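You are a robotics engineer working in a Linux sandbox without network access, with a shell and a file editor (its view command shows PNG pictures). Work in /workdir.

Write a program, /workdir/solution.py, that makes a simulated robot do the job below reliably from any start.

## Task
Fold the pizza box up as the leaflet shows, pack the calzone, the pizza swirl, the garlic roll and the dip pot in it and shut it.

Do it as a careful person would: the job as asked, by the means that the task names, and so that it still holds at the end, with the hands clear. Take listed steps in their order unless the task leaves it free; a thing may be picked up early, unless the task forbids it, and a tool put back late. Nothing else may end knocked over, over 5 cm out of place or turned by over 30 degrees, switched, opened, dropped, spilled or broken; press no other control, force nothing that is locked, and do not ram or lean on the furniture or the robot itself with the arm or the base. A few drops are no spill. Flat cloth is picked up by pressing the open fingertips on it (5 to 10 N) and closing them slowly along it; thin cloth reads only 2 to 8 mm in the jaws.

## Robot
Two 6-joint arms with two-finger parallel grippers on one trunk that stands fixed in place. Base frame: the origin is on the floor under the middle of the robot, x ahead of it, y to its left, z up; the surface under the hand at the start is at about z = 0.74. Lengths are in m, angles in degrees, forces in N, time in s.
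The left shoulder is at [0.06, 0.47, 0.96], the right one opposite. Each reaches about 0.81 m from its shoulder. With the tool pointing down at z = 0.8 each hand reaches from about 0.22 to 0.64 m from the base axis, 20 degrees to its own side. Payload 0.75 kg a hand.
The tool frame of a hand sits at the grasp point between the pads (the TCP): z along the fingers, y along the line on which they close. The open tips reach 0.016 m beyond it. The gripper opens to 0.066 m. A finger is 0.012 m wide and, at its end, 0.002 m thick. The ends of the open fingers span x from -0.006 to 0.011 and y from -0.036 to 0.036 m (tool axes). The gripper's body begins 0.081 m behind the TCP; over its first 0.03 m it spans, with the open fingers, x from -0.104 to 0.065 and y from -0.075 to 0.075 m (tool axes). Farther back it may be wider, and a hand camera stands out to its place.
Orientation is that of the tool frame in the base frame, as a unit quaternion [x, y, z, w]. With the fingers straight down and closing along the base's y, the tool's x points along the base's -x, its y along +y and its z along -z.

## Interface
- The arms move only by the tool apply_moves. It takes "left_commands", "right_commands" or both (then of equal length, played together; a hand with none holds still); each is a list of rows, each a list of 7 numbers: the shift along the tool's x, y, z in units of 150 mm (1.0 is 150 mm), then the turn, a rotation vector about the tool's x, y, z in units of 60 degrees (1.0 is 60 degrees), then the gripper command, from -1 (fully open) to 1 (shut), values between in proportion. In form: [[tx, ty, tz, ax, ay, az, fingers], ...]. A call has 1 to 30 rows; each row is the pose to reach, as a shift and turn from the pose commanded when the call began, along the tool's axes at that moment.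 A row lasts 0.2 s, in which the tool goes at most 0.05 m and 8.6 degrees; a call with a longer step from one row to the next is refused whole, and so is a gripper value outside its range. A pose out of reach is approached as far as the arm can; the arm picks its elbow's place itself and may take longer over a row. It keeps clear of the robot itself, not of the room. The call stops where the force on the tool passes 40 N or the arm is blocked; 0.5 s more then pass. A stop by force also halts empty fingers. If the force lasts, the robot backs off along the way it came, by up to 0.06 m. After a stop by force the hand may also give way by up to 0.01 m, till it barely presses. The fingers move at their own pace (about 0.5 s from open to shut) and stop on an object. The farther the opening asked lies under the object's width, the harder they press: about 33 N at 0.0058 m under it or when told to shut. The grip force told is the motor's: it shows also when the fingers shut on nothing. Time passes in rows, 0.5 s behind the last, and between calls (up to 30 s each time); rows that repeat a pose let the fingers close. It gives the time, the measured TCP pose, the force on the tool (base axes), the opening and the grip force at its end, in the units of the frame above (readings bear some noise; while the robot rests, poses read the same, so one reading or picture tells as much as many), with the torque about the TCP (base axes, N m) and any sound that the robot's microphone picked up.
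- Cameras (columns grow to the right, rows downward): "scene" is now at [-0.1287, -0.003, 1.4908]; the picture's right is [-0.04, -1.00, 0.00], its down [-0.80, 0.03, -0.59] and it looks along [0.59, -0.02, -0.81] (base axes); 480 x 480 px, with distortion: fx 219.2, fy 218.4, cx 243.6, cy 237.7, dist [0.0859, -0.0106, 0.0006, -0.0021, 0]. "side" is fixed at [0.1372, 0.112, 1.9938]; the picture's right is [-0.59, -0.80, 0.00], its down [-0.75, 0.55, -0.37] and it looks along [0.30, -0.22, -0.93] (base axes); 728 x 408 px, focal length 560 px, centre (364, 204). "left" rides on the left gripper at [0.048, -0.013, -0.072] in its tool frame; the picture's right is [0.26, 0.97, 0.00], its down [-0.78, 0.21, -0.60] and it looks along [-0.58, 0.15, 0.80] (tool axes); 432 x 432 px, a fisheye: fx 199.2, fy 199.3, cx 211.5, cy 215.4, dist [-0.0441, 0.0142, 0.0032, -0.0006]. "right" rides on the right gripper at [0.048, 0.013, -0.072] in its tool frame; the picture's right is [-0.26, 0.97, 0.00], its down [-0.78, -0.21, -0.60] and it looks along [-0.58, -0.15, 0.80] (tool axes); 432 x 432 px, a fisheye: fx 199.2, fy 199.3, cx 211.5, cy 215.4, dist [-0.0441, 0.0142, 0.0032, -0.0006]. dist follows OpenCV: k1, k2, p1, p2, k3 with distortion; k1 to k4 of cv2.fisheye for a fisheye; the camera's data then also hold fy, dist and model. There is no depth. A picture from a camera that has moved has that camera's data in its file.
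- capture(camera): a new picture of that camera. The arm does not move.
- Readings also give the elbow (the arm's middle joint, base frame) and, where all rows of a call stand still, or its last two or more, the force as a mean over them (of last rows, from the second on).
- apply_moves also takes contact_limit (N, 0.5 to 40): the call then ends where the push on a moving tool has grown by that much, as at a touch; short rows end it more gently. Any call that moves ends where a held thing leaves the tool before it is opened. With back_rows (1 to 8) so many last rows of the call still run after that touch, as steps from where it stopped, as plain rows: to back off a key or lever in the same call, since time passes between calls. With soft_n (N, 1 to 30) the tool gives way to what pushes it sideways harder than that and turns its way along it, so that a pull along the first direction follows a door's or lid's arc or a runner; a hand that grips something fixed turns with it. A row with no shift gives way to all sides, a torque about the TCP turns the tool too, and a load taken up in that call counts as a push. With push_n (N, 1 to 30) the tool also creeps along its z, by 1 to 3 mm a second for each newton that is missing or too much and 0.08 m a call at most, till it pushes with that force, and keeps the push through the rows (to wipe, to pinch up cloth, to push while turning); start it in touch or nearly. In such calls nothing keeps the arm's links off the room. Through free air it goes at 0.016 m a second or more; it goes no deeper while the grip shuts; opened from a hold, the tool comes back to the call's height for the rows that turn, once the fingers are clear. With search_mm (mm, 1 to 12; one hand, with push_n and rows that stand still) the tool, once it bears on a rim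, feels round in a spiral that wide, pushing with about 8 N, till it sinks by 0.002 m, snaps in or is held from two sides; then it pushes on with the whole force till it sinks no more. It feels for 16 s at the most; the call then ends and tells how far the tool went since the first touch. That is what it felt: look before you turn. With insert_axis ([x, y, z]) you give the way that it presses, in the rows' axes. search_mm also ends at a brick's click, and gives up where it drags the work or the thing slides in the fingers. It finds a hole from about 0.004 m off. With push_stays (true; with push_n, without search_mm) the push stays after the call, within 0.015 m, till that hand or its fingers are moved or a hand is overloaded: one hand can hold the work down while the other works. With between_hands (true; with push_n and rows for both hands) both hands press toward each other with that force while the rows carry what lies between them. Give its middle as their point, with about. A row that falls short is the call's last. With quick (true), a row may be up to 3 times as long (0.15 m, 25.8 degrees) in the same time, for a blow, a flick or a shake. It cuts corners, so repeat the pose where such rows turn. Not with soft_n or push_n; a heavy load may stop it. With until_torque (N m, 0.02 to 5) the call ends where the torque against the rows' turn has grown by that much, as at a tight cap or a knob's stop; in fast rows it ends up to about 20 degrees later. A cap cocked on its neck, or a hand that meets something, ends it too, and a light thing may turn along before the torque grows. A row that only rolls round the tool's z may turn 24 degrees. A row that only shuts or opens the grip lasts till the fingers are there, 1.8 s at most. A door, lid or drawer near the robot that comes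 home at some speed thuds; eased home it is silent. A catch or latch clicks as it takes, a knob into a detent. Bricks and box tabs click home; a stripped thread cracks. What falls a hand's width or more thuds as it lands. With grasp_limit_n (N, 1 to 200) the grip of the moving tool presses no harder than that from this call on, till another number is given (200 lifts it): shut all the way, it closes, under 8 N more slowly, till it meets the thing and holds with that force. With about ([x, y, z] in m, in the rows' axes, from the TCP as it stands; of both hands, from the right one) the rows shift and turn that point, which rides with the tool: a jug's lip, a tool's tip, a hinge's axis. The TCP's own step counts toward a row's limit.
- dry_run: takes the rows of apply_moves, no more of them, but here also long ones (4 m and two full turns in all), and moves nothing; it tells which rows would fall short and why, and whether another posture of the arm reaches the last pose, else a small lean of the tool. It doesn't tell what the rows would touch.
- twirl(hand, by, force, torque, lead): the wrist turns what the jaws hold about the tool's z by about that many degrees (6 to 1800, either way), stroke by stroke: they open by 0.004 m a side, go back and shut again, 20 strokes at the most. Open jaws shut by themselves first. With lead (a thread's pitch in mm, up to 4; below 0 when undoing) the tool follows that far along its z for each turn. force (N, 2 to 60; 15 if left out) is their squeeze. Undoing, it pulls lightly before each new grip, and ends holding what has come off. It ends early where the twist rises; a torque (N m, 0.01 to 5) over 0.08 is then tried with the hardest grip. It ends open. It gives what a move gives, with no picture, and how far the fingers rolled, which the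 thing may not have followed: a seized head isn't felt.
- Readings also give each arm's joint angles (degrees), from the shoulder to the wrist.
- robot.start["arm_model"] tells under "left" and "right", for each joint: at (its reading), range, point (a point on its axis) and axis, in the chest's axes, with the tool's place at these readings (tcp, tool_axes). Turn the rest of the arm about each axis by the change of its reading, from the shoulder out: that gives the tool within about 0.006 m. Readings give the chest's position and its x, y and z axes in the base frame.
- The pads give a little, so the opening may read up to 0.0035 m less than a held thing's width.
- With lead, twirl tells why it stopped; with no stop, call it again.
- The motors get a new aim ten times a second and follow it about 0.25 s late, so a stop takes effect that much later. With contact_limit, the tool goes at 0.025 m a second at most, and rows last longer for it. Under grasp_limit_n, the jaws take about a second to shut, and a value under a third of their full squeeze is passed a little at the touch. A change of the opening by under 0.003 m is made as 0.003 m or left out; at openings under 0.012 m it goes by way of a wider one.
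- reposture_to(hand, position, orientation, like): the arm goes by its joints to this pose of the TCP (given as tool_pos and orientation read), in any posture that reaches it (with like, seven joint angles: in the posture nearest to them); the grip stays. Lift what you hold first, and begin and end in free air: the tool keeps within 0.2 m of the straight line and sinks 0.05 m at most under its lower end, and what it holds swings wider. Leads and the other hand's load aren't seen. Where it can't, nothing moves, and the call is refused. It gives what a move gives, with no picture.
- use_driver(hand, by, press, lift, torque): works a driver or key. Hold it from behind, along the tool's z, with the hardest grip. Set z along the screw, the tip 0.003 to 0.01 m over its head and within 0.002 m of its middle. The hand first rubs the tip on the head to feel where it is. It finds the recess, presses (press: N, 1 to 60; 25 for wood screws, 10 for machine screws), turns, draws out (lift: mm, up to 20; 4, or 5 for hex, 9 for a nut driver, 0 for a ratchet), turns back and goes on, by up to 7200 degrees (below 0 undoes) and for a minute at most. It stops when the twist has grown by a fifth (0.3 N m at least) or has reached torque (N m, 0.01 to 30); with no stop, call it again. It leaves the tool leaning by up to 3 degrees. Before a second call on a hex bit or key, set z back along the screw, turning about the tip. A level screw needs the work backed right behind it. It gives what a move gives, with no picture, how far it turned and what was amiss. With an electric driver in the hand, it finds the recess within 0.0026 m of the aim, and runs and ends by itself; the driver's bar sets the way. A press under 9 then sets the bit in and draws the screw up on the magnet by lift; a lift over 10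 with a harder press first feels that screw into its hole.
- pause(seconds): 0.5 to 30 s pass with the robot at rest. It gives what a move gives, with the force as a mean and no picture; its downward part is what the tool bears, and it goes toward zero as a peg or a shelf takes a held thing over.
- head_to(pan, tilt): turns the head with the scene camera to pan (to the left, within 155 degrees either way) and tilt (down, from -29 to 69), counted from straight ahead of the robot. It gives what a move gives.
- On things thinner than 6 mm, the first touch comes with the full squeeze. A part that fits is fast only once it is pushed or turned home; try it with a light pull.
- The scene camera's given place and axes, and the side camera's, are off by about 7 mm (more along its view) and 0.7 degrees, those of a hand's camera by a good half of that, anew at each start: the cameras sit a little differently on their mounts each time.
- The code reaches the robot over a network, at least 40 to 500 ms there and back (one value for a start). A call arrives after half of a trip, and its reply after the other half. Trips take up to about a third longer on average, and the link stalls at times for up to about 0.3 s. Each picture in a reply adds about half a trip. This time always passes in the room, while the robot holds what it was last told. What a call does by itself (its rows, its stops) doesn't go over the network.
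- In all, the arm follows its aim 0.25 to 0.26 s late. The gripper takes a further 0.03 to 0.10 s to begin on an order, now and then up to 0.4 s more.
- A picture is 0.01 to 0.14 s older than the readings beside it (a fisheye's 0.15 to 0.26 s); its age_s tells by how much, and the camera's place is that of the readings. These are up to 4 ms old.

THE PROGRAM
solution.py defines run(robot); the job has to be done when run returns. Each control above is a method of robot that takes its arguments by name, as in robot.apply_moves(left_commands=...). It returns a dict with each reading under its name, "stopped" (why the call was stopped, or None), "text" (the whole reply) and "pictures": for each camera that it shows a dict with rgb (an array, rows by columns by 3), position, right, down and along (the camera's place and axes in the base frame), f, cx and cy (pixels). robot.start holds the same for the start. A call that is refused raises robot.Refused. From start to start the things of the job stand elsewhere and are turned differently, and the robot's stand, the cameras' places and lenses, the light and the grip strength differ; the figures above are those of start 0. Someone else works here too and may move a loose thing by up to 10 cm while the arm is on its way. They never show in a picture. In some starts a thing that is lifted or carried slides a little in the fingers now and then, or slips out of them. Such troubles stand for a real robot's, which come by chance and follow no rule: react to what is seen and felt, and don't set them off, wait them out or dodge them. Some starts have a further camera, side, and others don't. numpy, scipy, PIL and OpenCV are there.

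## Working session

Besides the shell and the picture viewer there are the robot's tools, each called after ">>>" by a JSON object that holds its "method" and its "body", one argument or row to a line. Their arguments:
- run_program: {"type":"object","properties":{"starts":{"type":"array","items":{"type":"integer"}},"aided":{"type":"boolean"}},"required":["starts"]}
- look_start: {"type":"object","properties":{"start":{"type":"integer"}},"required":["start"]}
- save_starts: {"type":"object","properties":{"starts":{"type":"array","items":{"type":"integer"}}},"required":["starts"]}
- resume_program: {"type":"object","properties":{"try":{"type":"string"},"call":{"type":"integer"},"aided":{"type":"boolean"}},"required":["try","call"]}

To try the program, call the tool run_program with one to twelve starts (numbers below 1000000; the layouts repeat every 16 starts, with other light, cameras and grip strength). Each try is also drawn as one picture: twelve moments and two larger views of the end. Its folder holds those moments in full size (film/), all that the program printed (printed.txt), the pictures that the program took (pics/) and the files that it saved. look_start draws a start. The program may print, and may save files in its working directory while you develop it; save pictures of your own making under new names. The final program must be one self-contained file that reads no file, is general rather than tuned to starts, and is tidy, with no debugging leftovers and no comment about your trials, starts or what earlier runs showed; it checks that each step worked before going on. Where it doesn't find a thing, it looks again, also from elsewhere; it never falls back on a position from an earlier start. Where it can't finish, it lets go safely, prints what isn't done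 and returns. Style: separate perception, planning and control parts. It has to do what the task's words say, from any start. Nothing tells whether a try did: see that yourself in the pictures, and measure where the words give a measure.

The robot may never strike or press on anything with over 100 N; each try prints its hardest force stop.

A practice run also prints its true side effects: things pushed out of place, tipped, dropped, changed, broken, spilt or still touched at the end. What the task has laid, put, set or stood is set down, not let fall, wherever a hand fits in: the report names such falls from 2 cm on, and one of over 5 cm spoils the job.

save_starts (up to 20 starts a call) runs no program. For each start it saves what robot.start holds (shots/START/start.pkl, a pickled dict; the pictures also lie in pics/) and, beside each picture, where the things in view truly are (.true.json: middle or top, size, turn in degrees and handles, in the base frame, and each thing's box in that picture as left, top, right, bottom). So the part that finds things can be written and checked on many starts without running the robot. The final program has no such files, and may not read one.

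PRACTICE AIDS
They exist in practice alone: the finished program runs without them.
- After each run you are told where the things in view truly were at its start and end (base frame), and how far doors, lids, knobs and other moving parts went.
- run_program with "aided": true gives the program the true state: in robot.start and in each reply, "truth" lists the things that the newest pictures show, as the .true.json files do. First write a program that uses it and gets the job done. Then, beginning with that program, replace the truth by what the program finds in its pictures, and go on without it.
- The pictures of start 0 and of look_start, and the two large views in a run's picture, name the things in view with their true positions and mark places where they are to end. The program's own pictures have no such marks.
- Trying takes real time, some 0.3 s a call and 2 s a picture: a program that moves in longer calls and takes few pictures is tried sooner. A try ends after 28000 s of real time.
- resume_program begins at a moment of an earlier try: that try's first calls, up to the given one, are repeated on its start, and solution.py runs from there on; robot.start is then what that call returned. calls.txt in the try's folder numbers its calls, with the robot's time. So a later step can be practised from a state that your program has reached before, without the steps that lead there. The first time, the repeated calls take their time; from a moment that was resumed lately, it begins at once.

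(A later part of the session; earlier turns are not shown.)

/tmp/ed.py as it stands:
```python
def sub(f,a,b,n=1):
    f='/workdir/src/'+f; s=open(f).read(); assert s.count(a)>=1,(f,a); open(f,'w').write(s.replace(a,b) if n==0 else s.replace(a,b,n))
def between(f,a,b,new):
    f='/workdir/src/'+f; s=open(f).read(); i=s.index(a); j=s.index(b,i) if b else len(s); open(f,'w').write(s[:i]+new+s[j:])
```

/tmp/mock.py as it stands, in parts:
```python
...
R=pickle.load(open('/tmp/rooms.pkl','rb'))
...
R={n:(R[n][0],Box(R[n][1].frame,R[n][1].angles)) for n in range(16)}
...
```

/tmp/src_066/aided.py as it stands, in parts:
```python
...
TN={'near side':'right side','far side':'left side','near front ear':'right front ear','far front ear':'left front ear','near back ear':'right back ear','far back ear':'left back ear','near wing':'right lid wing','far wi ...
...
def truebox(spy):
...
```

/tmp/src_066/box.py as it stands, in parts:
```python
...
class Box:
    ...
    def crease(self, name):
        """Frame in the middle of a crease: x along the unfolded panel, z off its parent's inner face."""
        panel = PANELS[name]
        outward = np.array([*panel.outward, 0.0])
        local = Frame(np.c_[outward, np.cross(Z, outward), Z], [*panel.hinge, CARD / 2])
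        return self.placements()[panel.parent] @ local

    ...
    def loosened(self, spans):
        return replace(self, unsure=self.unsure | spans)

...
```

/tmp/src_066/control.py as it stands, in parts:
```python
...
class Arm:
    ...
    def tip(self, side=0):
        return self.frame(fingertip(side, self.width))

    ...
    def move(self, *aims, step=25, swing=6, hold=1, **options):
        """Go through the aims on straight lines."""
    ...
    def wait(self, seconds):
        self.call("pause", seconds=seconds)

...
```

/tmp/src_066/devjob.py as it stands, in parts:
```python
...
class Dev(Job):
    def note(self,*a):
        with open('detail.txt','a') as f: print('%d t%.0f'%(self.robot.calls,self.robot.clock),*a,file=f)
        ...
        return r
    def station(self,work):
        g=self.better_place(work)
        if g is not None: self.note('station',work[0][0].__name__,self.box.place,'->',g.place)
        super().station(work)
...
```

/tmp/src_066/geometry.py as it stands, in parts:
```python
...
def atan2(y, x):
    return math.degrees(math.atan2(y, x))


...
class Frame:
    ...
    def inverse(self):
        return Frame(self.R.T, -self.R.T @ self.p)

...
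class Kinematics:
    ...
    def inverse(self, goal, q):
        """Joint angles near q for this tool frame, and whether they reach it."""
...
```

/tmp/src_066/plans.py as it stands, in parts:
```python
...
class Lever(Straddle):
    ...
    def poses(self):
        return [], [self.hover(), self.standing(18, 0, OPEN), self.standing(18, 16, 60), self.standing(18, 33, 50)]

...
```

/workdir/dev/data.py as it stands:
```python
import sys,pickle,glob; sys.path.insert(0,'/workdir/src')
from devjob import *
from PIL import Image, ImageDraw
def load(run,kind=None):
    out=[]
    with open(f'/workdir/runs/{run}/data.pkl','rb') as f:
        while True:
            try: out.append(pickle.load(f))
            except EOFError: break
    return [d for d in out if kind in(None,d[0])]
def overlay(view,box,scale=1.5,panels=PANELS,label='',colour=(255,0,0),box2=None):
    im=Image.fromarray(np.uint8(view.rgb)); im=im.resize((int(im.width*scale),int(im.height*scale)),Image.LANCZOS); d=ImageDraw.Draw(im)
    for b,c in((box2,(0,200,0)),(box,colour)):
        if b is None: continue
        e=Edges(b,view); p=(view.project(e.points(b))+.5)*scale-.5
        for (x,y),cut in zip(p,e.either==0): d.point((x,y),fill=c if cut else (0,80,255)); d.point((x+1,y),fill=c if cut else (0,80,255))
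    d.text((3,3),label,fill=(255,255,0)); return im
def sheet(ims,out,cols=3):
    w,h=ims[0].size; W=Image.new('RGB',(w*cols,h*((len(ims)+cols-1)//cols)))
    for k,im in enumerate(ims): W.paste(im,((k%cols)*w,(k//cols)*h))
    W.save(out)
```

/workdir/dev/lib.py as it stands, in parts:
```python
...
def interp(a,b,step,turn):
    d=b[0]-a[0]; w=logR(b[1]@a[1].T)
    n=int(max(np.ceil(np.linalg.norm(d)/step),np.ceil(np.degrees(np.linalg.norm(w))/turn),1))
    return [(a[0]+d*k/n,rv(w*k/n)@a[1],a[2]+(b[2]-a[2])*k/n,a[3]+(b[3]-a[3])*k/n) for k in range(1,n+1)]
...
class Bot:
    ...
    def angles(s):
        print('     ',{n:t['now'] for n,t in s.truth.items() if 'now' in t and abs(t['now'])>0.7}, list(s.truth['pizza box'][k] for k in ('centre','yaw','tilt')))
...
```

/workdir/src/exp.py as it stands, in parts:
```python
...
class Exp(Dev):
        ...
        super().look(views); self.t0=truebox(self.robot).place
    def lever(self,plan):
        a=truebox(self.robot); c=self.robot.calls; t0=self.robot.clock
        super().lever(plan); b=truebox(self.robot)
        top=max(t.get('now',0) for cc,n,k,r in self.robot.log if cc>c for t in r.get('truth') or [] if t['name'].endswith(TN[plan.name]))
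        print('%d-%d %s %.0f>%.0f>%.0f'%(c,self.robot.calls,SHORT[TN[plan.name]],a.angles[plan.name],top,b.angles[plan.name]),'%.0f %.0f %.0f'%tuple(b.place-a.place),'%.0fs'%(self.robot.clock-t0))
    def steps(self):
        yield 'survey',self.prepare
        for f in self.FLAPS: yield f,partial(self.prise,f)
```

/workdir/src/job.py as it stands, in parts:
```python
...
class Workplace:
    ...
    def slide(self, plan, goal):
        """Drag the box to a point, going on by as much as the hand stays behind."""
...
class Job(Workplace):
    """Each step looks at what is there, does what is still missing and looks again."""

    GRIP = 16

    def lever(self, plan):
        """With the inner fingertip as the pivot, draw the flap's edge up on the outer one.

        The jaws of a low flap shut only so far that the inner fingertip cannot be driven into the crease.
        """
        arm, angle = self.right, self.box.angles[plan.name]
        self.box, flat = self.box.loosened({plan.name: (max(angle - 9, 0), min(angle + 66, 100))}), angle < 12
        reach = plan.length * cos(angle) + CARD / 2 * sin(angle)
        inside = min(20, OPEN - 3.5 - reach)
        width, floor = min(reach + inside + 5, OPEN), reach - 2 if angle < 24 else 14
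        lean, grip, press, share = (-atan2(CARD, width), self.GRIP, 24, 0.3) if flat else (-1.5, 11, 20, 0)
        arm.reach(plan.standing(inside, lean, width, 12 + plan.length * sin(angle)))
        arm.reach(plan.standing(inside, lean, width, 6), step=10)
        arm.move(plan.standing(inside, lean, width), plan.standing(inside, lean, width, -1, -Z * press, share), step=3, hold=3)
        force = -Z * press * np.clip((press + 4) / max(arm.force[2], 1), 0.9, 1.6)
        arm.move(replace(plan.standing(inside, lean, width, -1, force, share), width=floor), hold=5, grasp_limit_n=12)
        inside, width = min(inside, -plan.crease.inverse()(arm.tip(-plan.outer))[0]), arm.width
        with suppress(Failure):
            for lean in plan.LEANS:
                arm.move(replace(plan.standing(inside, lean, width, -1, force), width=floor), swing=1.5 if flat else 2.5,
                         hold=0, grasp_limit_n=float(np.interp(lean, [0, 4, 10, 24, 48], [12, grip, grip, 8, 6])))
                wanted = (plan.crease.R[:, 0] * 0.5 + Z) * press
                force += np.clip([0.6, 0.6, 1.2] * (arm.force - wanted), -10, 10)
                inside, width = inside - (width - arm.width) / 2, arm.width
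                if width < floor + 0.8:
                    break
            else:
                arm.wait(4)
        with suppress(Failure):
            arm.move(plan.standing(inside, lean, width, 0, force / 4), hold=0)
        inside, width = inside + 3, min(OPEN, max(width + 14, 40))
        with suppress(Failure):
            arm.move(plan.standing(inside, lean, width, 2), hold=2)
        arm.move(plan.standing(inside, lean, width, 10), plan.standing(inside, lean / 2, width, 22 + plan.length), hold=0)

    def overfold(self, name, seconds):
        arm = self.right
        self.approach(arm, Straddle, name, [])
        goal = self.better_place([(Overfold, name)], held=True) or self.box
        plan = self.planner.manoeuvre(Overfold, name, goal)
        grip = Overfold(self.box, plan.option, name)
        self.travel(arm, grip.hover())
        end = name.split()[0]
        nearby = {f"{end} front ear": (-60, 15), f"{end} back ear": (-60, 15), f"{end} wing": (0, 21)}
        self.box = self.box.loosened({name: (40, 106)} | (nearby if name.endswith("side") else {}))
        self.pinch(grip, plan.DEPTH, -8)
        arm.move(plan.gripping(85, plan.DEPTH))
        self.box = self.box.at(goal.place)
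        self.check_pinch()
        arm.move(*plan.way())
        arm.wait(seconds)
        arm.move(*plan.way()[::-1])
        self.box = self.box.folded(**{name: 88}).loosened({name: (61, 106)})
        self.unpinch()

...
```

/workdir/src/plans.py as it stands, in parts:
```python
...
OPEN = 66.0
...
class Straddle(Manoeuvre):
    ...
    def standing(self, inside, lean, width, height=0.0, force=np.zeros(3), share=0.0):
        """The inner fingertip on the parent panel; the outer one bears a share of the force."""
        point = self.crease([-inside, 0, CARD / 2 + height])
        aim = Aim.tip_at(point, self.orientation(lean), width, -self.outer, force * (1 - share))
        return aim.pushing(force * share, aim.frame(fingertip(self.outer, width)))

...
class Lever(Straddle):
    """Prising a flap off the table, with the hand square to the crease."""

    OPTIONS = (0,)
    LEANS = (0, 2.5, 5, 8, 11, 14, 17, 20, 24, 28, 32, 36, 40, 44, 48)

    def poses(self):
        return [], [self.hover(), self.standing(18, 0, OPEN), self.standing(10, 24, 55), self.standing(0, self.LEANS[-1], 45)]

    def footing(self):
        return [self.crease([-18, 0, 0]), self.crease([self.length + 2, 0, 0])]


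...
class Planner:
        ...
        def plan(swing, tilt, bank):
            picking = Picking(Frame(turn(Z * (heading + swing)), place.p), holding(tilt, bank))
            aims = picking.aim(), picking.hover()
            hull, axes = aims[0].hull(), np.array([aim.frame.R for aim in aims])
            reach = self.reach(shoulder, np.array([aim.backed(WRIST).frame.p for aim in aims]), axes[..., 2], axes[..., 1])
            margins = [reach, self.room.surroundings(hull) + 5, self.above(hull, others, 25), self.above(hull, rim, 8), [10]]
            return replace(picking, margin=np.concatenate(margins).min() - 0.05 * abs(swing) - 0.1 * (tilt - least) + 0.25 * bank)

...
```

```bash
cd /workdir; cat > /tmp/e3.py <<'EOF'
exec(open('/tmp/ed.py').read())
between('job.py','    def lever(self, plan):','    def overfold(self','''    def lever(self, plan):
        """With the inner fingertip as the pivot, draw the flap's edge up on the outer one.

        Grip and press ease off as the hand leans, and the jaws stop short of driving the fingertip into the crease.
        """
        arm, angle = self.right, self.box.angles[plan.name]
        self.box, flat = self.box.loosened({plan.name: (max(angle - 9, 0), min(angle + 66, 100))}), angle < 12
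        reach = plan.length * cos(angle) + CARD / 2 * sin(angle)
        inside = min(20, OPEN - 3.5 - reach)
        width, floor = min(reach + inside + 5, OPEN), reach - 2 if angle < 24 else 14
        lean, grip, press, share = (-atan2(CARD, width), self.GRIP, 32, 0.3) if flat else (-1.5, 10, 24, 0)
        arm.reach(plan.standing(inside, lean, width, 12 + plan.length * sin(angle)))
        arm.reach(plan.standing(inside, lean, width, 6), step=10)
        pressing = plan.standing(inside, lean, width, -1, -Z * 0.85 * press, share)
        arm.move(plan.standing(inside, lean, width), pressing, step=3, hold=2)
        arm.move(replace(pressing, width=floor), hold=5, grasp_limit_n=min(grip, 12))
        inside, width = min(inside, -plan.crease.inverse()(arm.tip(-plan.outer))[0]), arm.width
        with suppress(Failure):
            for lean in plan.LEANS:
                force = -Z * np.interp(lean, [12, 36], [press, 15]) - 6 * plan.crease.R[:, 0]
                arm.move(replace(plan.standing(inside, lean, width, -0.5, force), width=floor), swing=1.5 if flat else 2.5,
                         hold=0, grasp_limit_n=float(np.interp(lean, [0, 3, 10, 24, 48], [min(grip, 12), grip, grip, 7, 4])))
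                inside, width = inside - (width - arm.width) / 3, arm.width
                if width < floor + 0.6:
                    break
            else:
                arm.wait(4)
        inside, width = inside + 4, min(OPEN, max(width + 12, 40))
        with suppress(Failure):
            arm.move(plan.standing(inside - 4, lean, arm.width, 0.5), plan.standing(inside, lean, width, 2), hold=2)
        arm.move(plan.standing(inside, lean, width, 10), plan.standing(inside, lean / 2, width, 22 + plan.length), hold=0)

''')
sub('plans.py','LEANS = (0, 2.5, 5, 8, 11, 14, 17, 20, 24, 28, 32, 36, 40, 44, 48)','LEANS = (0, 3, 7, 11, 15, 20, 25, 30, 36, 42, 48)')
EOF
python /tmp/e3.py
```

```text
(no output)
```

>>> {"method": "resume_program", "body": {
  "try": "066_start0",
  "call": 69,
  "aided": true
}}

```text
start 0: the program ran to its end; ended at 428 s after 137 calls; force stops 0; side effects: pizza box is still touched; pizza box right dust is still touched; picture: runs/070_start0/film.png
truly, at the start (base frame, m): pizza box middle [0.423, -0.202, 0.741], turned -170.0 degrees; calzone middle [0.406, 0.088, 0.762], turned -84.0 degrees; pizza box inside top [0.424, -0.204, 0.743], turned -170.0 degrees; pizza swirl middle [0.486, 0.088, 0.76], turned -50.0 degrees; garlic roll middle [0.566, 0.088, 0.762], turned -90.0 degrees; dip pot middle [0.644, 0.089, 0.762], turned -80.0 degrees; pizza box right side middle [0.309, -0.221, 0.741], turned to 0.0 degrees (shut 90.0, open 0.0); pizza box right back ear middle [0.33, -0.34, 0.741], turned to 0.0 degrees (shut 90.0, open 0.0); pizza box right front ear middle [0.289, -0.101, 0.741], turned to -0.0 degrees (shut 90.0, open 0.0); pizza box back wall middle [0.444, -0.321, 0.741], turned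 to -0.0 degrees (shut 90.0, open 0.0); pizza box front wall middle [0.403, -0.083, 0.741], turned to -0.0 degrees (shut 90.0, open 0.0); pizza box wall top middle [0.399, -0.056, 0.741], turned to -0.0 degrees (shut 90.0, open 0.0); pizza box left side middle [0.538, -0.183, 0.741], turned to 0.0 degrees (shut 90.0, open 0.0); pizza box inner wall middle [0.394, -0.03, 0.741], turned to 0.0 degrees (shut 90.0, open 0.0); pizza box left back ear middle [0.557, -0.302, 0.741], turned to 0.0 degrees (shut 90.0, open 0.0); pizza box left front ear middle [0.517, -0.062, 0.741], turned to -0.0 degrees (shut 90.0, open 0.0)
truly, at the end (base frame, m): pizza box middle [0.332, -0.557, 1.089], turned 92.0 degrees; calzone middle [0.406, 0.088, 0.762], turned -84.0 degrees; pizza box inside top [0.33, -0.555, 1.089], turned 92.0 degrees; pizza swirl middle [0.486, 0.088, 0.76], turned -50.0 degrees; garlic roll middle [0.566, 0.088, 0.762], turned -90.0 degrees; dip pot middle [0.644, 0.089, 0.762], turned -80.0 degrees; pizza box right side middle [0.33, -0.497, 0.993], turned to 29.5 degrees (shut 90.0, open 0.0); pizza box right back ear middle [0.21, -0.5, 0.994], turned to 0.5 degrees (shut 90.0, open 0.0); pizza box right front ear middle [0.452, -0.494, 0.992], turned to 0.3 degrees (shut 90.0, open 0.0); pizza box front wall middle [0.453, -0.554, 1.088], turned to 0.4 degrees (shut 90.0, open 0.0); pizza box back wall middle [0.212, -0.563, 1.088], turned to -8.5 degrees (shut 90.0, open 0.0); pizza box wall top middle [0.48, -0.553, 1.088], turned to -0.1 degrees (shut 90.0, open 0.0); pizza box left side middle [0.333, -0.579, 1.188], turned to 71.9 degrees (shut 90.0, open 0.0); pizza box inner wall middle [0.507, -0.552, 1.088], turned to -0.1 degrees (shut 90.0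, open 0.0); pizza box left back ear middle [0.213, -0.582, 1.188], turned to 0.0 degrees (shut 90.0, open 0.0); pizza box left front ear middle [0.456, -0.576, 1.187], turned to -0.1 degrees (shut 90.0, open 0.0)
truly, parts that move: pizza box right side turns from 90 (shut) to 0 (open) degrees: 0 at the start, -0.1 to 57.2 on the way, 29.5 at the end; pizza box right back ear turns from 90 (shut) to 0 (open) degrees: 0 at the start, 0 to 0.5 on the way, 0.5 at the end; pizza box right front ear turns from 90 (shut) to 0 (open) degrees: -0 at the start, -0.4 to 0.3 on the way, 0.3 at the end; pizza box back wall turns from 90 (shut) to 0 (open) degrees: -0 at the start, -8.5 to 0.3 on the way, -8.5 at the end; pizza box front wall turns from 90 (shut) to 0 (open) degrees: -0 at the start, -0 to 0.5 on the way, 0.4 at the end; pizza box wall top turns from 90 (shut) to 0 (open) degrees: -0 at the start, -0.1 to -0 on the way, -0.1 at the end; pizza box left side turns from 90 (shut) to 0 (open) degrees: 0 at the start, 0 to 129 on the way, 71.9 at the end; pizza box inner wall turns from 90 (shut) to 0 (open) degrees: 0 at the start, -0.1 to 0 on the way, -0.1 at the end
72-90 fS 0>32>12 -6 5 -2 39s
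93-113 fS 12>55>28 -19 3 -2 42s
116-138 fS 28>83>47 -16 -7 0 47s
141-159 fS 47>129>72 -8 2 -0 39s
177-199 nS 0>57>30 -8 3 1 49s
FAIL near side 206 the box is not where it was look
206 t427 END near side  | nS=30 BW=-8 fS=72 box 332 -557 1089 yaw -88 tilt 64
wall 255
```

```bash
cd /workdir; python dev/lev.py 070_start0 177 199 'near side' 066_start0 | cut -d' ' -f1,3-9,14-; python dev/log.py 070_start0 192 201 nS; python dev/lev.py 070_start0 72 138 'far side' 066_start0 | cut -d' ' -f1,3-9,14-; ls runs/070_start0/pics | tail -6
```

```text
184 -14,3,1.9 l-2 w65.3/0 F -1 0 20 a0 455 -217 4
185 -13,3,1.7 l-2 w60.7/10 F -1 0 21 a0 454 -217 4
186 -13,3,1.8 l0 w60.5/10 F 7 -1 25 a3 454 -217 4
187 -13,3,1.8 l3 w60.5/16 F 13 1 26 a7 454 -217 4
188 -13,3,1.8 l6 w60.0/15 F 14 2 25 a11 455 -216 5
189 -13,4,2.0 l10 w59.7/14 F 15 1 27 a16 456 -215 6
190 -13,4,1.7 l13 w59.5/13 F 15 1 25 a20 458 -214 7
191 -13,4,2.2 l18 w59.0/8 F 15 0 24 a26 460 -213 7
192 -13,4,2.0 l22 w58.5/6 F 15 0 23 a31 461 -213 7
193 -13,4,2.3 l27 w57.5/4 F 13 0 22 a38 463 -213 7
194 -13,4,2.4 l33 w56.5/4 F 13 -1 21 a44 463 -213 7
195 -13,4,2.6 l39 w55.3/2 F 12 0 20 a52 463 -213 7
196 -11,5,3.2 l45 w52.2/2 F 13 0 23 a57 463 -213 7
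197 -11,5,2.2 l45 w53.0/4 F 12 0 22 a57 464 -213 7
198 -11,4,4.4 l48 w64.3/0 F -10 -4 -6 a30 459 -214 5
192 r4 362,-222,28 F-15,-2,23 w58/6 c9,-14,-15 nS=31 box=461,-213,741,y7,t0 
193 r4 366,-222,30 F-13,-2,22 w58/4 c9,-14,-15 nS=38 box=463,-213,741,y7,t0 
194 r5 369,-222,32 F-13,-1,21 w56/4 c9,-13,-14 nS=44 
195 r4 373,-222,33 F-12,-2,20 w55/2 c8,-14,-16 nS=52 
196 r5 376,-222,33 F-13,-2,23 w52/2 c9,-14,-18 nS=57 
197 pause4 box=464,-213,741,y7,t0 
198 r4 368,-219,40 F10,5,-6 w64/0 c1,3,9 nS=30 box=459,-214,745,y5,t2 
199 r6 354,-220,101 F9,5,-4 w64/0 c0,2,6 box=447,-214,853,y5,t31 
200 r4 340,-219,120 F8,5,-3 w64/0 c0,2,4 box=415,-213,912,y7,t60 
201 pause0.5 box=409,-214,915,y7,t65 
79 -15,-3,1.5 l-3 w64.8/0 F -4 0 23 a0 423 -202 10
80 -15,-3,1.3 l-3 w62.8/10 F -3 0 24 a0 425 -202 9
81 -15,-3,1.5 l-0 w62.5/10 F -1 -3 15 a3 421 -202 9
82 -16,-3,1.6 l2 w62.2/16 F 12 0 14 a6 421 -202 9
83 -15,-3,1.8 l5 w61.7/14 F 13 1 14 a11 418 -202 9
84 -15,-3,1.8 l9 w61.5/12 F 14 1 16 a15 416 -201 8
85 -14,-3,2.0 l12 w61.0/12 F 13 1 15 a20 414 -201 8
86 -15,-3,2.1 l17 w60.5/10 F 10 0 15 a26 413 -200 7
87 -13,-2,2.3 l22 w58.5/7 F 8 1 12 a32 412 -200 7
88 -13,-2,2.4 l27 w46.0/0 F 1 -1 12 a12 414 -199 7
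100 -16,-4,1.3 l-3 w65.8/0 F -2 0 24 a12 417 -197 7
101 -16,-4,1.4 l-2 w62.0/10 F -9 -3 25 a12 419 -197 7
102 -16,-4,1.6 l-0 w61.0/10 F 10 0 14 a16 417 -197 7
103 -7,-4,1.5 l2 w51.5/12 F 13 1 14 a20 411 -198 7
104 -4,-4,1.8 l5 w48.3/8 F 14 0 15 a24 405 -198 7
105 -5,-4,1.7 l8 w48.0/8 F 13 1 15 a28 403 -196 6
106 -4,-3,1.9 l12 w47.8/7 F 11 0 16 a32 401 -196 6
107 -4,-4,2.0 l17 w47.5/6 F 11 1 15 a38 400 -195 6
108 -4,-3,2.3 l22 w47.0/4 F 10 0 14 a43 400 -195 5
109 -4,-3,2.5 l28 w46.5/2 F 5 -1 14 a49 400 -195 5
110 -4,-3,2.7 l34 w46.2/1 F 2 -1 12 a55 401 -193 5
111 -0,-2,3.2 l40 w45.5/0 F 1 -1 14 a50 399 -193 6
112 1,-3,3.9 l41 w57.5/0 F -1 0 -5 a28 398 -194 6
123 -22,-3,1.6 l-2 w66.0/1 F -4 -1 21 a28 398 -194 6
124 -22,-3,1.5 l-2 w62.0/9 F -10 -4 23 a28 399 -194 6
125 -19,-3,1.7 l-1 w57.5/5 F 11 0 11 a31 393 -193 6
126 -12,-2,2.0 l2 w49.8/6 F 12 1 9 a37 388 -193 6
127 -4,-2,1.9 l5 w41.3/6 F 12 3 9 a42 381 -193 6
128 0,-2,2.0 l8 w36.0/10 F 9 0 11 a45 375 -193 5
129 -0,-2,2.2 l12 w36.0/8 F 11 2 12 a49 374 -192 5
130 -0,-2,2.3 l17 w35.7/8 F 10 3 11 a55 374 -192 5
131 -1,-1,2.3 l23 w35.5/7 F 7 2 12 a60 374 -192 5
132 -1,-1,2.7 l28 w35.2/7 F 2 0 14 a66 374 -192 5
133 -0,-1,3.1 l34 w35.0/5 F 0 -1 14 a72 375 -190 4
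134 -1,-1,2.8 l40 w34.8/5 F -6 -5 26 a78 376 -189 4
135 -0,-0,2.5 l46 w35.0/5 F -4 -4 26 a83 376 -189 4
136 -0,-1,2.6 l46 w34.8/5 F -3 -4 25 a83 376 -188 4
137 -1,-1,4.0 l48 w47.0/1 F 4 4 -6 a47 381 -195 7
216_right.json
216_right.png
244_right.json
244_right.png
248_scene.json
248_scene.png
```

```bash
cd /workdir; python -c "
import cv2,numpy as np
a=cv2.imread('runs/070_start0/pics/244_right.png'); b=cv2.imread('runs/069_start0/pics/154_right.png')
m=np.hstack([cv2.resize(x[150:400,60:400],None,fx=2,fy=2,interpolation=cv2.INTER_CUBIC) for x in (a,b)]); cv2.imwrite('/tmp/m.png',m)"
```

```text
(no output)
```

View /tmp/m.png

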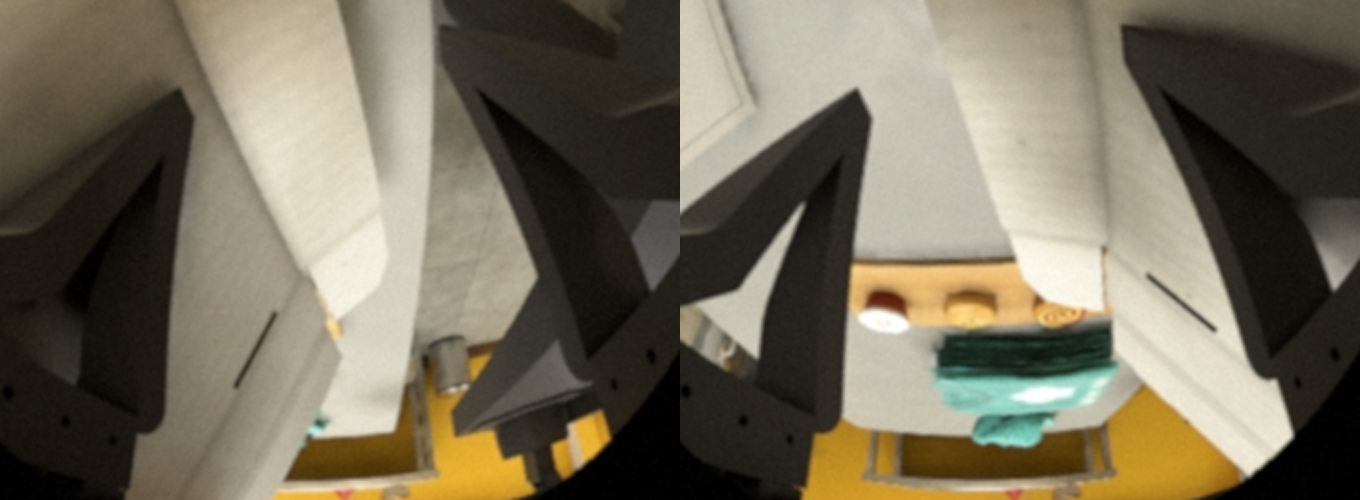

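```bash
cd /workdir; cat > /tmp/e4.py <<'EOF'
exec(open('/tmp/ed.py').read())
between('job.py','    GRIP = 16','    def overfold(self','''    def lever(self, plan):
        """With the inner fingertip as the pivot, draw the flap's edge up on the outer one.

        A flat flap needs a firm grip at first; it eases off as the hand leans, so that the pivot does not slide.
        """
        arm, angle = self.right, self.box.angles[plan.name]
        self.box, flat = self.box.loosened({plan.name: (max(angle - 9, 0), min(angle + 54, 100))}), angle < 12
        reach = plan.length * cos(angle) + CARD / 2 * sin(angle)
        inside = min(20, OPEN - 3.5 - reach)
        width, floor = min(reach + inside + 5, OPEN), reach - 8 if angle < 24 else 14
        lean, grip, press, share = (-atan2(CARD, width), 16, 24, 0.3) if flat else (-1.5, 9, 21, 0)
        arm.reach(plan.standing(inside, lean, width, 12 + plan.length * sin(angle)))
        arm.reach(plan.standing(inside, lean, width, 6), step=10)
        arm.move(plan.standing(inside, lean, width), plan.standing(inside, lean, width, -1, -Z * press, share), step=3, hold=3)
        force = -Z * press * np.clip((press + 4) / max(arm.force[2], 1), 0.9, 1.6)
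        arm.move(replace(plan.standing(inside, lean, width, -1, force, share), width=floor), hold=5, grasp_limit_n=min(grip, 12))
        inside, width = min(inside, -plan.crease.inverse()(arm.tip(-plan.outer))[0]), arm.width
        with suppress(Failure):
            for lean in plan.LEANS:
                arm.move(replace(plan.standing(inside, lean, width, -1, force), width=floor), swing=1.5 if flat else 2.5,
                         hold=0, grasp_limit_n=min(grip, float(np.interp(lean, [0, 4, 10, 24, 30], [12, 16, 16, 8, 7]))))
                wanted = (plan.crease.R[:, 0] * 0.5 + Z) * min(press, 36 - 0.6 * lean)
                force += np.clip([0.6, 0.6, 1.2] * (arm.force - wanted), -10, 10)
                inside, width = inside - (width - arm.width) / 2, arm.width
                if width < floor + 1:
                    break
            else:
                arm.wait(3)
        inside, width = inside + 4, min(OPEN, max(width + 12, 40))
        with suppress(Failure):
            arm.move(plan.standing(inside - 4, lean, arm.width, 0.5), plan.standing(inside, lean, width, 2), hold=2)
        arm.move(plan.standing(inside, lean, width, 10), plan.standing(inside, lean / 2, width, 22 + plan.length), hold=0)

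''')
sub('plans.py','LEANS = (0, 3, 7, 11, 15, 20, 25, 30, 36, 42, 48)','LEANS = (0, 2.5, 5, 8, 11, 14, 18, 22, 26, 30)')
sub('plans.py','self.standing(10, 24, 55), self.standing(0, self.LEANS[-1], 45)]','self.standing(18, 16, 60), self.standing(18, 33, 50)]')
sub('devjob.py','''    def station(self,work):''','''    def lever(self,plan):
        a=truebox(self.robot); c=self.robot.calls
        try: super().lever(plan)
        finally:
            b=truebox(self.robot); top=max([0]+[t.get('now',0) for cc,n,k,r in self.robot.log if cc>c for t in r.get('truth') or [] if t['name'].endswith(TN[plan.name])])
            self.note('lever from %d %s %.0f>%.0f>%.0f'%(c,SHORT[TN[plan.name]],a.angles[plan.name],top,b.angles[plan.name]),'d %.0f %.0f %.0f'%tuple(b.place-a.place))
    def station(self,work):''')
EOF
python /tmp/e4.py; python /tmp/mock.py 0 2>&1 | tail -3; grep -n "BAD" -B3 -A2 runs/066_start2/detail.txt | cut -c1-200; grep -n "BAD" -B3 -A6 runs/066_start10/detail.txt | cut -c1-200; grep -n "BAD" -B1 -A1 runs/066_start14/detail.txt | cut -c1-200
```

```text
0 calls 728 sim 1667 looks 94 moves Le Ea Ea Le Li Pa Cl  cpu 15
56-591 t999 look 2 at [ 471.  -199.     0.3] moved [22.7  0.3 -0.5] err [-3.6  0.8  0.1] nS 40(+5) 
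57-594 t1002 look 1 at [ 471.  -199.     0.3] moved [ 3.6 -0.8 -0.1] err [-4.1  0.5 -0. ] 
58-602 STOP stopped in row 7 (right hand): the held thing left the tool; the commanded pose is now the measured one
59:613 t1070 look 2 at [ 495. -203.    1.] moved [75. -3.  1.] err [-4.1 -0.5  0.4] nFE 0(+4) nBE 0(-1) nW 1(+2) nS 20(+49) BAD
60-616 t1075 look 1 at [ 495.  -203.     1.3] moved [ 4.1  0.5 -0.1] err [-3.6  0.   0.1] 
61-624 t1086 FAIL fold up the near side the right hand does not hold the card ['fold_up', 'overfold', 'pinch'] nS=20 fFE=-7 fS=90 nW=1 fBE=-14 box 495 -203 742 yaw 1 tilt 0
62:633 t1107 look 2 at [ 495.  -203.     1.3] moved [ 3.6 -0.  -0.1] err [-4.  -0.4  0.2] nS 20(+67) nFE 0(+2) nBE 0(+5) nW 1(-1) BAD
63-633 t1107 nS=20 fFE=-7 fS=90 nW=1 fBE=-14 box 495 -203 742 yaw 1 tilt 0
64-633 t1107 done fold up the near side
65-627 t1063 look 1 at [ 336. -212.    6.] moved [1.8 4.6 0.8] err [ 0.7 -3.1 -0.1] fBE 85(+2) 
66-627 t1063 fS=90 nS=87 fFE=-12 nFE=-9 nBE=83 fBE=85 box 336 -212 742 yaw 6 tilt 0
67-627 t1063 done turn in the far back ear
68:630 t1069 look 1 at [ 336.  -212.     6.3] moved [-0.7  3.1  0.4] err [-2.8  1.2 -1.2] nFE -9(+104) BAD
69-630 t1069 fS=90 nS=87 fFE=-12 nFE=-9 nBE=83 fBE=85 box 336 -212 742 yaw 6 tilt 0
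70-630 t1069 done turn in the near front ear
71-630 t1069 station Ear [ 333.2 -210.8    5. ] -> [ 313. -347.   -8.]
72-635 t1078 look 1 at [ 336.  -212.     6.6] moved [ 2.8 -1.2  1.5] err [-1.6 -2.8 -1.2] 
73-652 t1106 look 1 at [ 317.  -343.    -7.8] moved [4.  4.  0.2] err [-3.2 -5.1 -1.2] 
74-660 t1118 look 1 at [ 317.  -344.    -7.9] moved [3.2 4.1 1.2] err [-2.4 -3.7 -0.9] fFE -12(+2) 
58-614 t972 look 1 at [ 483.  -136.   -92.2] moved [-4.  18.  -0.7] err [-1.  -6.1 -1. ] 
59:638 t1012 look 2 at [ 483.  -110.   -91.6] moved [ 1.  32.1  1.6] err [ 0.7 -6.4 -1. ] fS 60(-33) BAD
60-645 t1021 FAIL fold up the far side the box is not where it was ['fold_up', 'prise', 'approach'] fS=60 box 483 -110 742 yaw -92 tilt 0
```

```bash
cd /workdir; cat src/vision.py; cat dev/evaltrack.py dev/showtrack.py
```

```text
from box import *

# ---------------------------------------------------------------------------
# Perception: pictures, and the box's edges in them
# ---------------------------------------------------------------------------

SPACING, DOUBT = 5.0, 0.2


def stated_frame(picture):
    axes = Rotation.from_matrix(np.array([picture[key] for key in ("right", "down", "along")]).T).as_matrix()
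    return Frame(axes, 1000 * np.array(picture["position"]))


def nudge(values):
    """A small correction from three shifts and three turns."""
    return Frame(turn(values[3:6]), values[:3])


class View:
    """A picture and its camera's frame: x to the right, y down, z along the line of sight."""

    def __init__(self, picture, frame):
        self.picture, self.frame = picture, frame
        self.rgb = np.asarray(picture["rgb"], np.float32)
        grey = self.rgb.mean(2)
        dark = cv2.morphologyEx(np.uint8(grey < 0.38 * np.percentile(grey, 92)), cv2.MORPH_OPEN, np.ones((5, 5)))
        self.usable = 1.0 - cv2.dilate(dark, np.ones((7, 7)))
        self.shade = np.log(self.rgb @ np.float32([0, 0.35, 0.65]) + 20)
        self.slopes = {}

    def project(self, points, frame=None):
        frame, lens = frame or self.frame, self.picture
        x, y, z = np.moveaxis((points - frame.p) @ frame.R, -1, 0)
        k = list(lens.get("dist", [])) + [0] * 5
        if lens.get("model") == "fisheye":
            radius = np.hypot(x, y) + 1e-9
            angle = np.minimum(np.arctan2(radius, z), 1.7)
            a2 = angle * angle
            scale = angle * (1 + a2 * (k[0] + a2 * (k[1] + a2 * (k[2] + a2 * k[3])))) / radius
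            x, y = x * scale, y * scale
        else:
            x, y = x / np.maximum(z, 1), y / np.maximum(z, 1)
            r2 = np.minimum(x * x + y * y, 4)
            scale = 1 + r2 * (k[0] + r2 * (k[1] + r2 * k[4]))
            x, y = (x * scale + 2 * k[2] * x * y + k[3] * (r2 + 2 * x * x),
                    y * scale + 2 * k[3] * x * y + k[2] * (r2 + 2 * y * y))
        return np.stack([lens["f"] * x + lens["cx"], lens.get("fy", lens["f"]) * y + lens["cy"]], -1)

    @staticmethod
    def at(image, pixels):
        """The image's values at a two-dimensional array of pixels; zero outside it."""
        return cv2.remap(image.astype(np.float32, copy=False), pixels.astype(np.float32), None, cv2.INTER_LINEAR)

    def darkening(self, pixels, normals, blur):
        """How fast the picture darkens along the normals, and how fast it changes across them."""
        if blur not in self.slopes:
            smooth = cv2.GaussianBlur(self.shade, (0, 0), blur)
            self.slopes[blur] = np.dstack([g * self.usable * blur for g in np.gradient(smooth)[::-1]])
        slope = self.at(self.slopes[blur], pixels)
        return (-slope[..., 0] * normals[..., 0] - slope[..., 1] * normals[..., 1],
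                np.abs(slope[..., 0] * normals[..., 1] - slope[..., 1] * normals[..., 0]))

    def from_above(self, xs, ys, height=0.0):
        """A level plane as seen in this picture, x along the rows: colours, and where they can be used."""
        pixels = self.project(np.stack(np.meshgrid(xs, ys, [TABLE + height], indexing="ij"), -1)[:, :, 0])
        return self.at(self.rgb, pixels), self.at(self.usable, pixels) > 0.99


def inside(outline, points):
    """Which of the points lie within a polygon."""
    a = np.asarray(outline, float)
    b = np.roll(a, -1, 0)
    x, y = points[..., :1], points[..., 1:2]
    crossing = a[:, 0] + (y - a[:, 1]) * (b[:, 0] - a[:, 0]) / (b[:, 1] - a[:, 1] + 1e-12)
    return (((a[:, 1] > y) != (b[:, 1] > y)) & (x < crossing)).sum(-1) % 2 == 1


def outline_samples():
    """Points round every panel of the blank: its number, the point, the outward direction and the crease, if on one."""
    samples = []
    for number, (name, panel) in enumerate(PANELS.items()):
        joined = {other: other for other in PANELS if PANELS[other].parent == name}
        joined |= {panel.parent: name} if panel.parent else {}
        corners = np.array(panel.outline, float)
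        for a, b in zip(corners, np.roll(corners, -1, 0)):
            count = int(norm(b - a) / SPACING)
            for point in np.linspace(a, b, 2 * count + 1)[1::2]:
                out = unit([b[1] - a[1], a[0] - b[0]])
                out = -out if inside(corners, point + 0.5 * out) else out
                crease = [c for other, c in joined.items() if inside(PANELS[other].outline, point + 0.5 * out)]
                samples.append((number, [*point, 0], [*out, 0], crease[0] if crease else ""))
    return [np.array(column) for column in zip(*samples)]


def placed(box, panels, flat):
    """Where points of the flat blank are now, each on the panel with the given number."""
    frames = box.placements().values()
    R, p = np.array([frame.R for frame in frames]), np.array([frame.p for frame in frames])
    return np.einsum("nij,nj->ni", R[panels], flat) + p[panels]


class Edges:
    """The edges of a box's known panels that a camera can see.

    Their normals point to the side that should be darker: off a flat panel, into a raised one.
    `either` is the weight of the opposite contrast.
    """

    PANEL, POINT, OUT, CREASE = outline_samples()

    def __init__(self, box, view, without=()):
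        frames, names = box.placements(), box.known()
        known = np.isin(list(PANELS), names)
        creases = [name for name in names[1:] if box.angles[name] > 50 and name not in without]
        chosen = known[self.PANEL] & np.isin(self.CREASE, [""] + creases)
        self.panel, self.flat, out, cut = self.PANEL[chosen], self.POINT[chosen], self.OUT[chosen], self.CREASE[chosen] == ""
        eyes = np.array([frame.inverse()(view.frame.p) for frame in frames.values()])
        raised = np.array([frame.R[2, 2] < 0.9 for frame in frames.values()])[self.panel]
        inner = eyes[self.panel, 2] > CARD / 2
        rim = raised & (cut | ~inner) & (((eyes[self.panel] - self.flat) * out).sum(1) > 0)
        self.flat[:, 2] = CARD * (inner != rim)
        self.flat[inner & ~cut] -= CARD / 2 * out[inner & ~cut]
        self.either = 0.7 * (raised | ~cut)
        darker = np.where(rim[:, None], np.outer(2 * inner - 1, Z), out * (1 - 2 * raised[:, None]))
        points = self.points(box)
        pixels = view.project(points)
        along, inward = (view.project(self.points(box, way)) - pixels for way in (np.cross(out, Z), darker))
        self.scale = np.linalg.norm(along, axis=1)
        normals = along[:, ::-1] * [1, -1] / (self.scale[:, None] + 1e-9)
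        self.normals = normals * np.where((normals * inward).sum(1, keepdims=True) < 0, -1, 1)
        seen = self.scale > 0.08
        for number in np.flatnonzero(known):
            frame, outline = frames[list(PANELS)[number]], list(PANELS.values())[number].outline
            start, ends = eyes[number] - Z * CARD / 2, (points - frame.p) @ frame.R - Z * CARD / 2
            behind = np.flatnonzero((start[2] * ends[:, 2] < 0) & (self.panel != number))
            share = start[2] / (start[2] - ends[behind, 2:])
            seen[behind] &= ~inside(outline, start + share * (ends[behind] - start))
        self.keep(seen)

    def keep(self, chosen):
        for key in ("panel", "flat", "either", "normals", "scale"):
            setattr(self, key, getattr(self, key)[chosen])
        return self

    def points(self, box, offset=0.0):
        return placed(box, self.panel, self.flat + offset)

    def evidence(self, view, pixels, blur, spin=0.0):
        """How far the picture speaks for or against each edge at these pixels (one row per guess)."""
        along, across = view.darkening(pixels, self.normals @ turn(Z * spin)[:2, :2], blur)
        strength = np.maximum(np.maximum(along, -self.either * along) - across, 0)
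        return strength / (strength + 0.03) - DOUBT * view.at(view.usable, pixels)

    def shares(self, pixels):
        """Edges that fall on the same line of the picture share its evidence."""
        i, j = cKDTree(pixels).query_pairs(7, output_type="ndarray").T
        apart, normals = pixels[j] - pixels[i], self.normals[i]
        across, along = (apart * normals).sum(1), apart[:, 0] * normals[:, 1] - apart[:, 1] * normals[:, 0]
        same = ((np.abs(across) < 2) & (np.abs(along) < SPACING / 2 * self.scale[i])
                & (np.abs((normals * self.normals[j]).sum(1)) > 0.9))
        return 1 / (1 + np.bincount(np.r_[i[same], j[same]], minlength=len(pixels)))

    def match(self, view, pixels, reach):
        """Where each edge is found within `reach` pixels, and whether it is found at all."""
        offsets = np.arange(-reach - 0.5, reach + 0.6, 0.5)
        rows = pixels[None] + offsets[:, None, None] * self.normals
        along, across = view.darkening(rows, self.normals, 0.8)
        strength = np.maximum(along, -self.either * along)
        peaks = (strength[1:-1] >= strength[:-2]) & (strength[1:-1] > strength[2:]) & (strength > across)[1:-1]
        merit = peaks * np.minimum(strength[1:-1], 0.08) * np.exp(-(offsets[1:-1, None] / reach) ** 2)
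        best, column = 1 + merit.argmax(0), np.arange(len(pixels))
        before, peak, after = (strength[best + i, column] for i in (-1, 0, 1))
        shift = offsets[best] + 0.25 * (before - after) / np.minimum(before - 2 * peak + after, -1e-9)
        found = (merit.max(0) > 0) & (peak > 0.012)
        return pixels + np.where(found, shift, 0)[:, None] * self.normals, found


def solve(residuals, start, spread, rounds=4, centre=None, softness=0.6):
    """Robust Gauss-Newton on pixel residuals, with a prior of the given spread about `centre`."""
    values, spread = np.array(start, float), np.asarray(spread, float)
    centre = np.array(start if centre is None else centre, float)
    for _ in range(rounds):
        errors = residuals(values)
        J = np.stack([(residuals(values + step) - errors) * 1e3 for step in np.diag(spread) * 1e-3], 1)
        change = np.zeros(len(values))
        for _ in range(6):
            weights = 1 / (1 + ((errors + J @ change) / softness) ** 2)
            change = -np.linalg.solve(J.T @ (J * weights[:, None]) + np.eye(len(values)),
                                      J.T @ (weights * errors) + (values - centre) / spread)
        values = values + change * spread
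    return values


def likely_places(box, views, reach, spin, step, count):
    """The box moved to where its edges fit best, within `reach` millimetres and `spin` degrees; the best first."""
    grid = np.arange(-reach, reach + step / 2, step)
    shifts = np.stack(np.meshgrid(grid, grid, [0]), -1).reshape(-1, 1, 3)
    turns = np.linspace(-spin, spin, 1 + 2 * math.ceil(spin / step * 2.5))
    scores, pivot = np.zeros((len(turns), len(shifts))), None
    for view in views:
        edges = Edges(box, view)
        if len(edges.panel):
            edges.keep(slice(None, None, 1 + len(edges.panel) // 300))
            points, blur = edges.points(box), max(1.0, round(0.7 * step * np.median(edges.scale)))
            pivot = np.average(points, 0, edges.scale ** 2) if pivot is None else pivot
            for i, angle in enumerate(turns):
                pixels = view.project(Frame.about(pivot, Z * angle)(points) + shifts)
                scores[i] += edges.evidence(view, pixels, blur, angle).sum(1)
    if pivot is None:
        return [box]
    cube = scores.reshape(len(turns), len(grid), -1)
    peaks = np.flatnonzero(cube == maximum_filter(cube, 3))
    return [replace(box, frame=(Frame.about(pivot, Z * turns[i]) @ box.frame).shifted(shifts[j, 0]))
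            for i, j in zip(*np.unravel_index(peaks[np.argsort(-scores.flat[peaks])[:count]], scores.shape))]


def search_place(box, views, reach, spin, step):
    return likely_places(box, views, reach, spin, step, 1)[0]


def merit(box, views, without=()):
    """How well a box explains the pictures, leaving out the lines of some creases."""
    total = 0.0
    for view in views:
        edges = Edges(box, view, without)
        if len(edges.panel):
            pixels = view.project(edges.points(box))
            total += edges.evidence(view, pixels[None], 1.0)[0] @ edges.shares(pixels)
    return total


def refine(box, views, creases=(), reaches=(3, 2, 1.5)):
    """The box with its place and the named creases fitted to the edges nearby."""
    def changed(values):
        guess = box.folded(**{name: box.angle(name) + value for name, value in zip(creases, values[3:])})
        return replace(guess, frame=box.frame @ Frame(turn(Z * values[2]), [*values[:2], 0]))

    def residuals(values):
        guess = changed(values)
        return np.concatenate([((view.project(edges.points(guess)) - found) * edges.normals).sum(1)
                               for view, edges, found in matches])

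    values = np.zeros(3 + len(creases))
    for reach in reaches:
        matches = [(view, *matched(changed(values), view, reach)) for view in views]
        values = solve(residuals, values, [10, 10, 3] + [2] * len(creases), 2, 0 * values, reach / 3)
    return changed(values)


def matched(box, view, reach):
    """The box's edges that are found in a view, and the pixels where they are."""
    edges = Edges(box, view)
    if not len(edges.panel):
        return edges, np.zeros((0, 2))
    pixels, found = edges.match(view, view.project(edges.points(box)), reach)
    return edges.keep(found), pixels[found]


def support(box, views):
    """How many points of the box's edges are in sight, and the share of them that the pictures confirm."""
    hits = [np.zeros(0, bool)]
    for view in views:
        edges = Edges(box, view)
        if len(edges.panel):
            pixels = view.project(edges.points(box))
            hits.append(edges.match(view, pixels, 1.5)[1][view.at(view.usable, pixels[None])[0] > 0.99])
    hits = np.concatenate(hits)
    return len(hits), hits.sum() / max(len(hits), 1)


def find_blank(view):
    """The flat blank, wherever it lies in front of the robot."""
    guesses = [search_place(Box(Frame(turn(Z * yaw), [380, -170, TABLE])), [view], 220, 15, 10) for yaw in (-30, 0, 30)]
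    fits = [refine(search_place(guess, [view], 12, 4, 3), [view], reaches=(2.5, 1.5)) for guess in guesses]
    return max(fits, key=lambda box: np.prod(support(box, [view])))


def likely_folds(box, views, name, without):
    """The box with one unsure crease at each angle that fits better than its neighbours, and how well."""
    guesses = [box.folded(**{name: angle}) for angle in np.arange(box.unsure[name][0], box.unsure[name][1] + 1, 3)]
    merits = [merit(guess, views, without) - 0.03 * abs(guess.angle(name) - box.angle(name)) for guess in guesses]
    return [(value, guess) for value, top, guess in zip(merits, maximum_filter(merits, 3), guesses) if value == top]


def track(box, views, wide=False):
    """The box as the pictures show it, with its unsure creases settled, or None."""
    places = [box] + likely_places(box, views, *((120, 24, 8) if wide else (32, 6, 4)), 4)
    places = [refine(search_place(place, views, 6, 2, 1.5), views) for place in places]
    guesses = [max(places, key=lambda place: merit(place, views) - 0.1 * norm(place.place - box.place))]
    without = [part for name in box.unsure for part in (CURL if name == "curl" else [name])]
    for name in sorted(box.unsure, key=lambda name: list(PANELS).index(CURL[0] if name == "curl" else name)):
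        folds = [fold for guess in guesses for fold in likely_folds(guess, views, name, without)]
        guesses = [guess for _, guess in sorted(folds, key=lambda fold: -fold[0])[:3]]
    best = max((refine(guess, views, list(box.unsure), (2, 1.5)) for guess in guesses), key=lambda fit: merit(fit, views, without))
    count, share = support(best, views)
    return best if count > 50 and share > 0.62 else None
import os; os.environ['OMP_NUM_THREADS']=os.environ['OPENBLAS_NUM_THREADS']='1'
import sys; sys.path.insert(0,'/workdir/dev')
from data import *
from multiprocessing import Pool
cv2.setNumThreads(1)
def views_of(d):
    V=[View(*x) for x in d[2]]
    if len(V)==3:
        name=[n for n in d[3].unsure if n in PANELS and 'ear' not in n]
        ax=d[3].frame.R[:,0] if any(k in ' '.join(name) for k in('front wall','flap')) and not any('side' in n or 'wing' in n for n in name) else d[3].frame.R[:,1]
        V=sorted(V,key=lambda v:-abs(v.frame.R[:,2]@ax))[:2]
    return V
def one(x):
    run,d=x; call,prior,t=d[1],d[3],d[4]; V=views_of(d); t0=time.time()
    b=track(prior,V); dt=time.time()-t0
    if b is None: return run,call,None,dt
    foot=t.frame.inverse()(V[0].frame.p); foot=np.array([np.clip(foot[0],-90,90),np.clip(foot[1],-330,100),0])
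    e=b.frame(foot)-t.frame(foot); cr=list(prior.unsure)
    tt=replace(prior,frame=t.frame,angles={**prior.angles,**{n:t.angles[n] for k in cr for n in(CURL if k=='curl' else[k])}},unsure={})
    return run,call,dict(box=b,true=tt,e=e[:2],yaw=b.yaw-t.yaw,ang={n:(b.angle(n),t.angle(n)) for n in cr},sup=support(b,V),m=merit(b,V,cr+list(CURL)*("curl" in cr)),mt=merit(refine(tt,V,cr,(3,2,1.5)),V,cr+list(CURL)*("curl" in cr)),n=len(V)),dt
def report(out):
    A={}; nb=0
    for run in sorted({o[0] for o in out}):
        O=[o for o in out if o[0]==run]; E=np.array([[*r['e'],r['yaw'],r['sup'][1],r['sup'][0]] for _,_,r,_ in O if r]); med=np.median(E,0)
        print(run,len(O),'med',med.round(2).tolist(),'p90',np.percentile(np.abs(E-med)[:,:3],90,0).round(1).tolist(),'share min %.2f count min %d'%(E[:,3].min(),E[:,4].min()))
        for _,call,r,dt in O:
            if r is None: print('  ',call,'None'); continue
            for n,(a,t) in r['ang'].items(): A.setdefault(n.split()[-1],[]).append(a-t)
            off={n:v for n,v in r['ang'].items() if abs(v[0]-v[1])>(12 if n=='curl' or 'ear' in n else 6)}
            if norm(r['e']-med[:2])>4.5 or abs(r['yaw']-med[2])>1.5 or off:
                nb+=1
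                if nb<40: print('  ',call,r['n'],r['e'],'yaw %.1f'%r['yaw'],' '.join('%s %.0f/%.0f'%(n,*v) for n,v in off.items()),'sup %d %.2f'%r['sup'],'m %.0f/%.0f'%(r['m'],r['mt']))
    print(len(out),"bad",nb,{n:np.percentile(v,[5,50,95]).round().astype(int).tolist() for n,v in A.items()},'t %.1f'%np.mean([o[3] for o in out]))
if __name__=='__main__':
    runs=[r.split('/')[-1] for a in sys.argv[1:] for r in sorted(glob.glob('/workdir/runs/'+a+'*'))]; X=[(r,d) for r in runs for d in load(r,'look')]
    with Pool(2) as p: out=p.map(one,X,1)
    pickle.dump(out,open('/tmp/track.pkl','wb')); report(out)
import sys; sys.path.insert(0,'/workdir/dev')
from evaltrack import *
out={(r,c):x for r,c,x,_ in pickle.load(open('/tmp/track.pkl','rb'))}; ims=[]
for a in sys.argv[1:]:
    r,c=a.split(':'); r=glob.glob('/workdir/runs/'+r.replace('_','_start'))[0].split('/')[-1]; d=[d for d in load(r,'look') if d[1]==int(c)][0]; x=out.get((r,int(c)))
    for v in views_of(d): ims.append(overlay(v,x['box'] if x else d[3],1.25,label=a,box2=x['true'] if x else d[4]))
sheet(ims,'/tmp/m.png',min(3,len(ims)) if len(ims)!=4 else 2)
```

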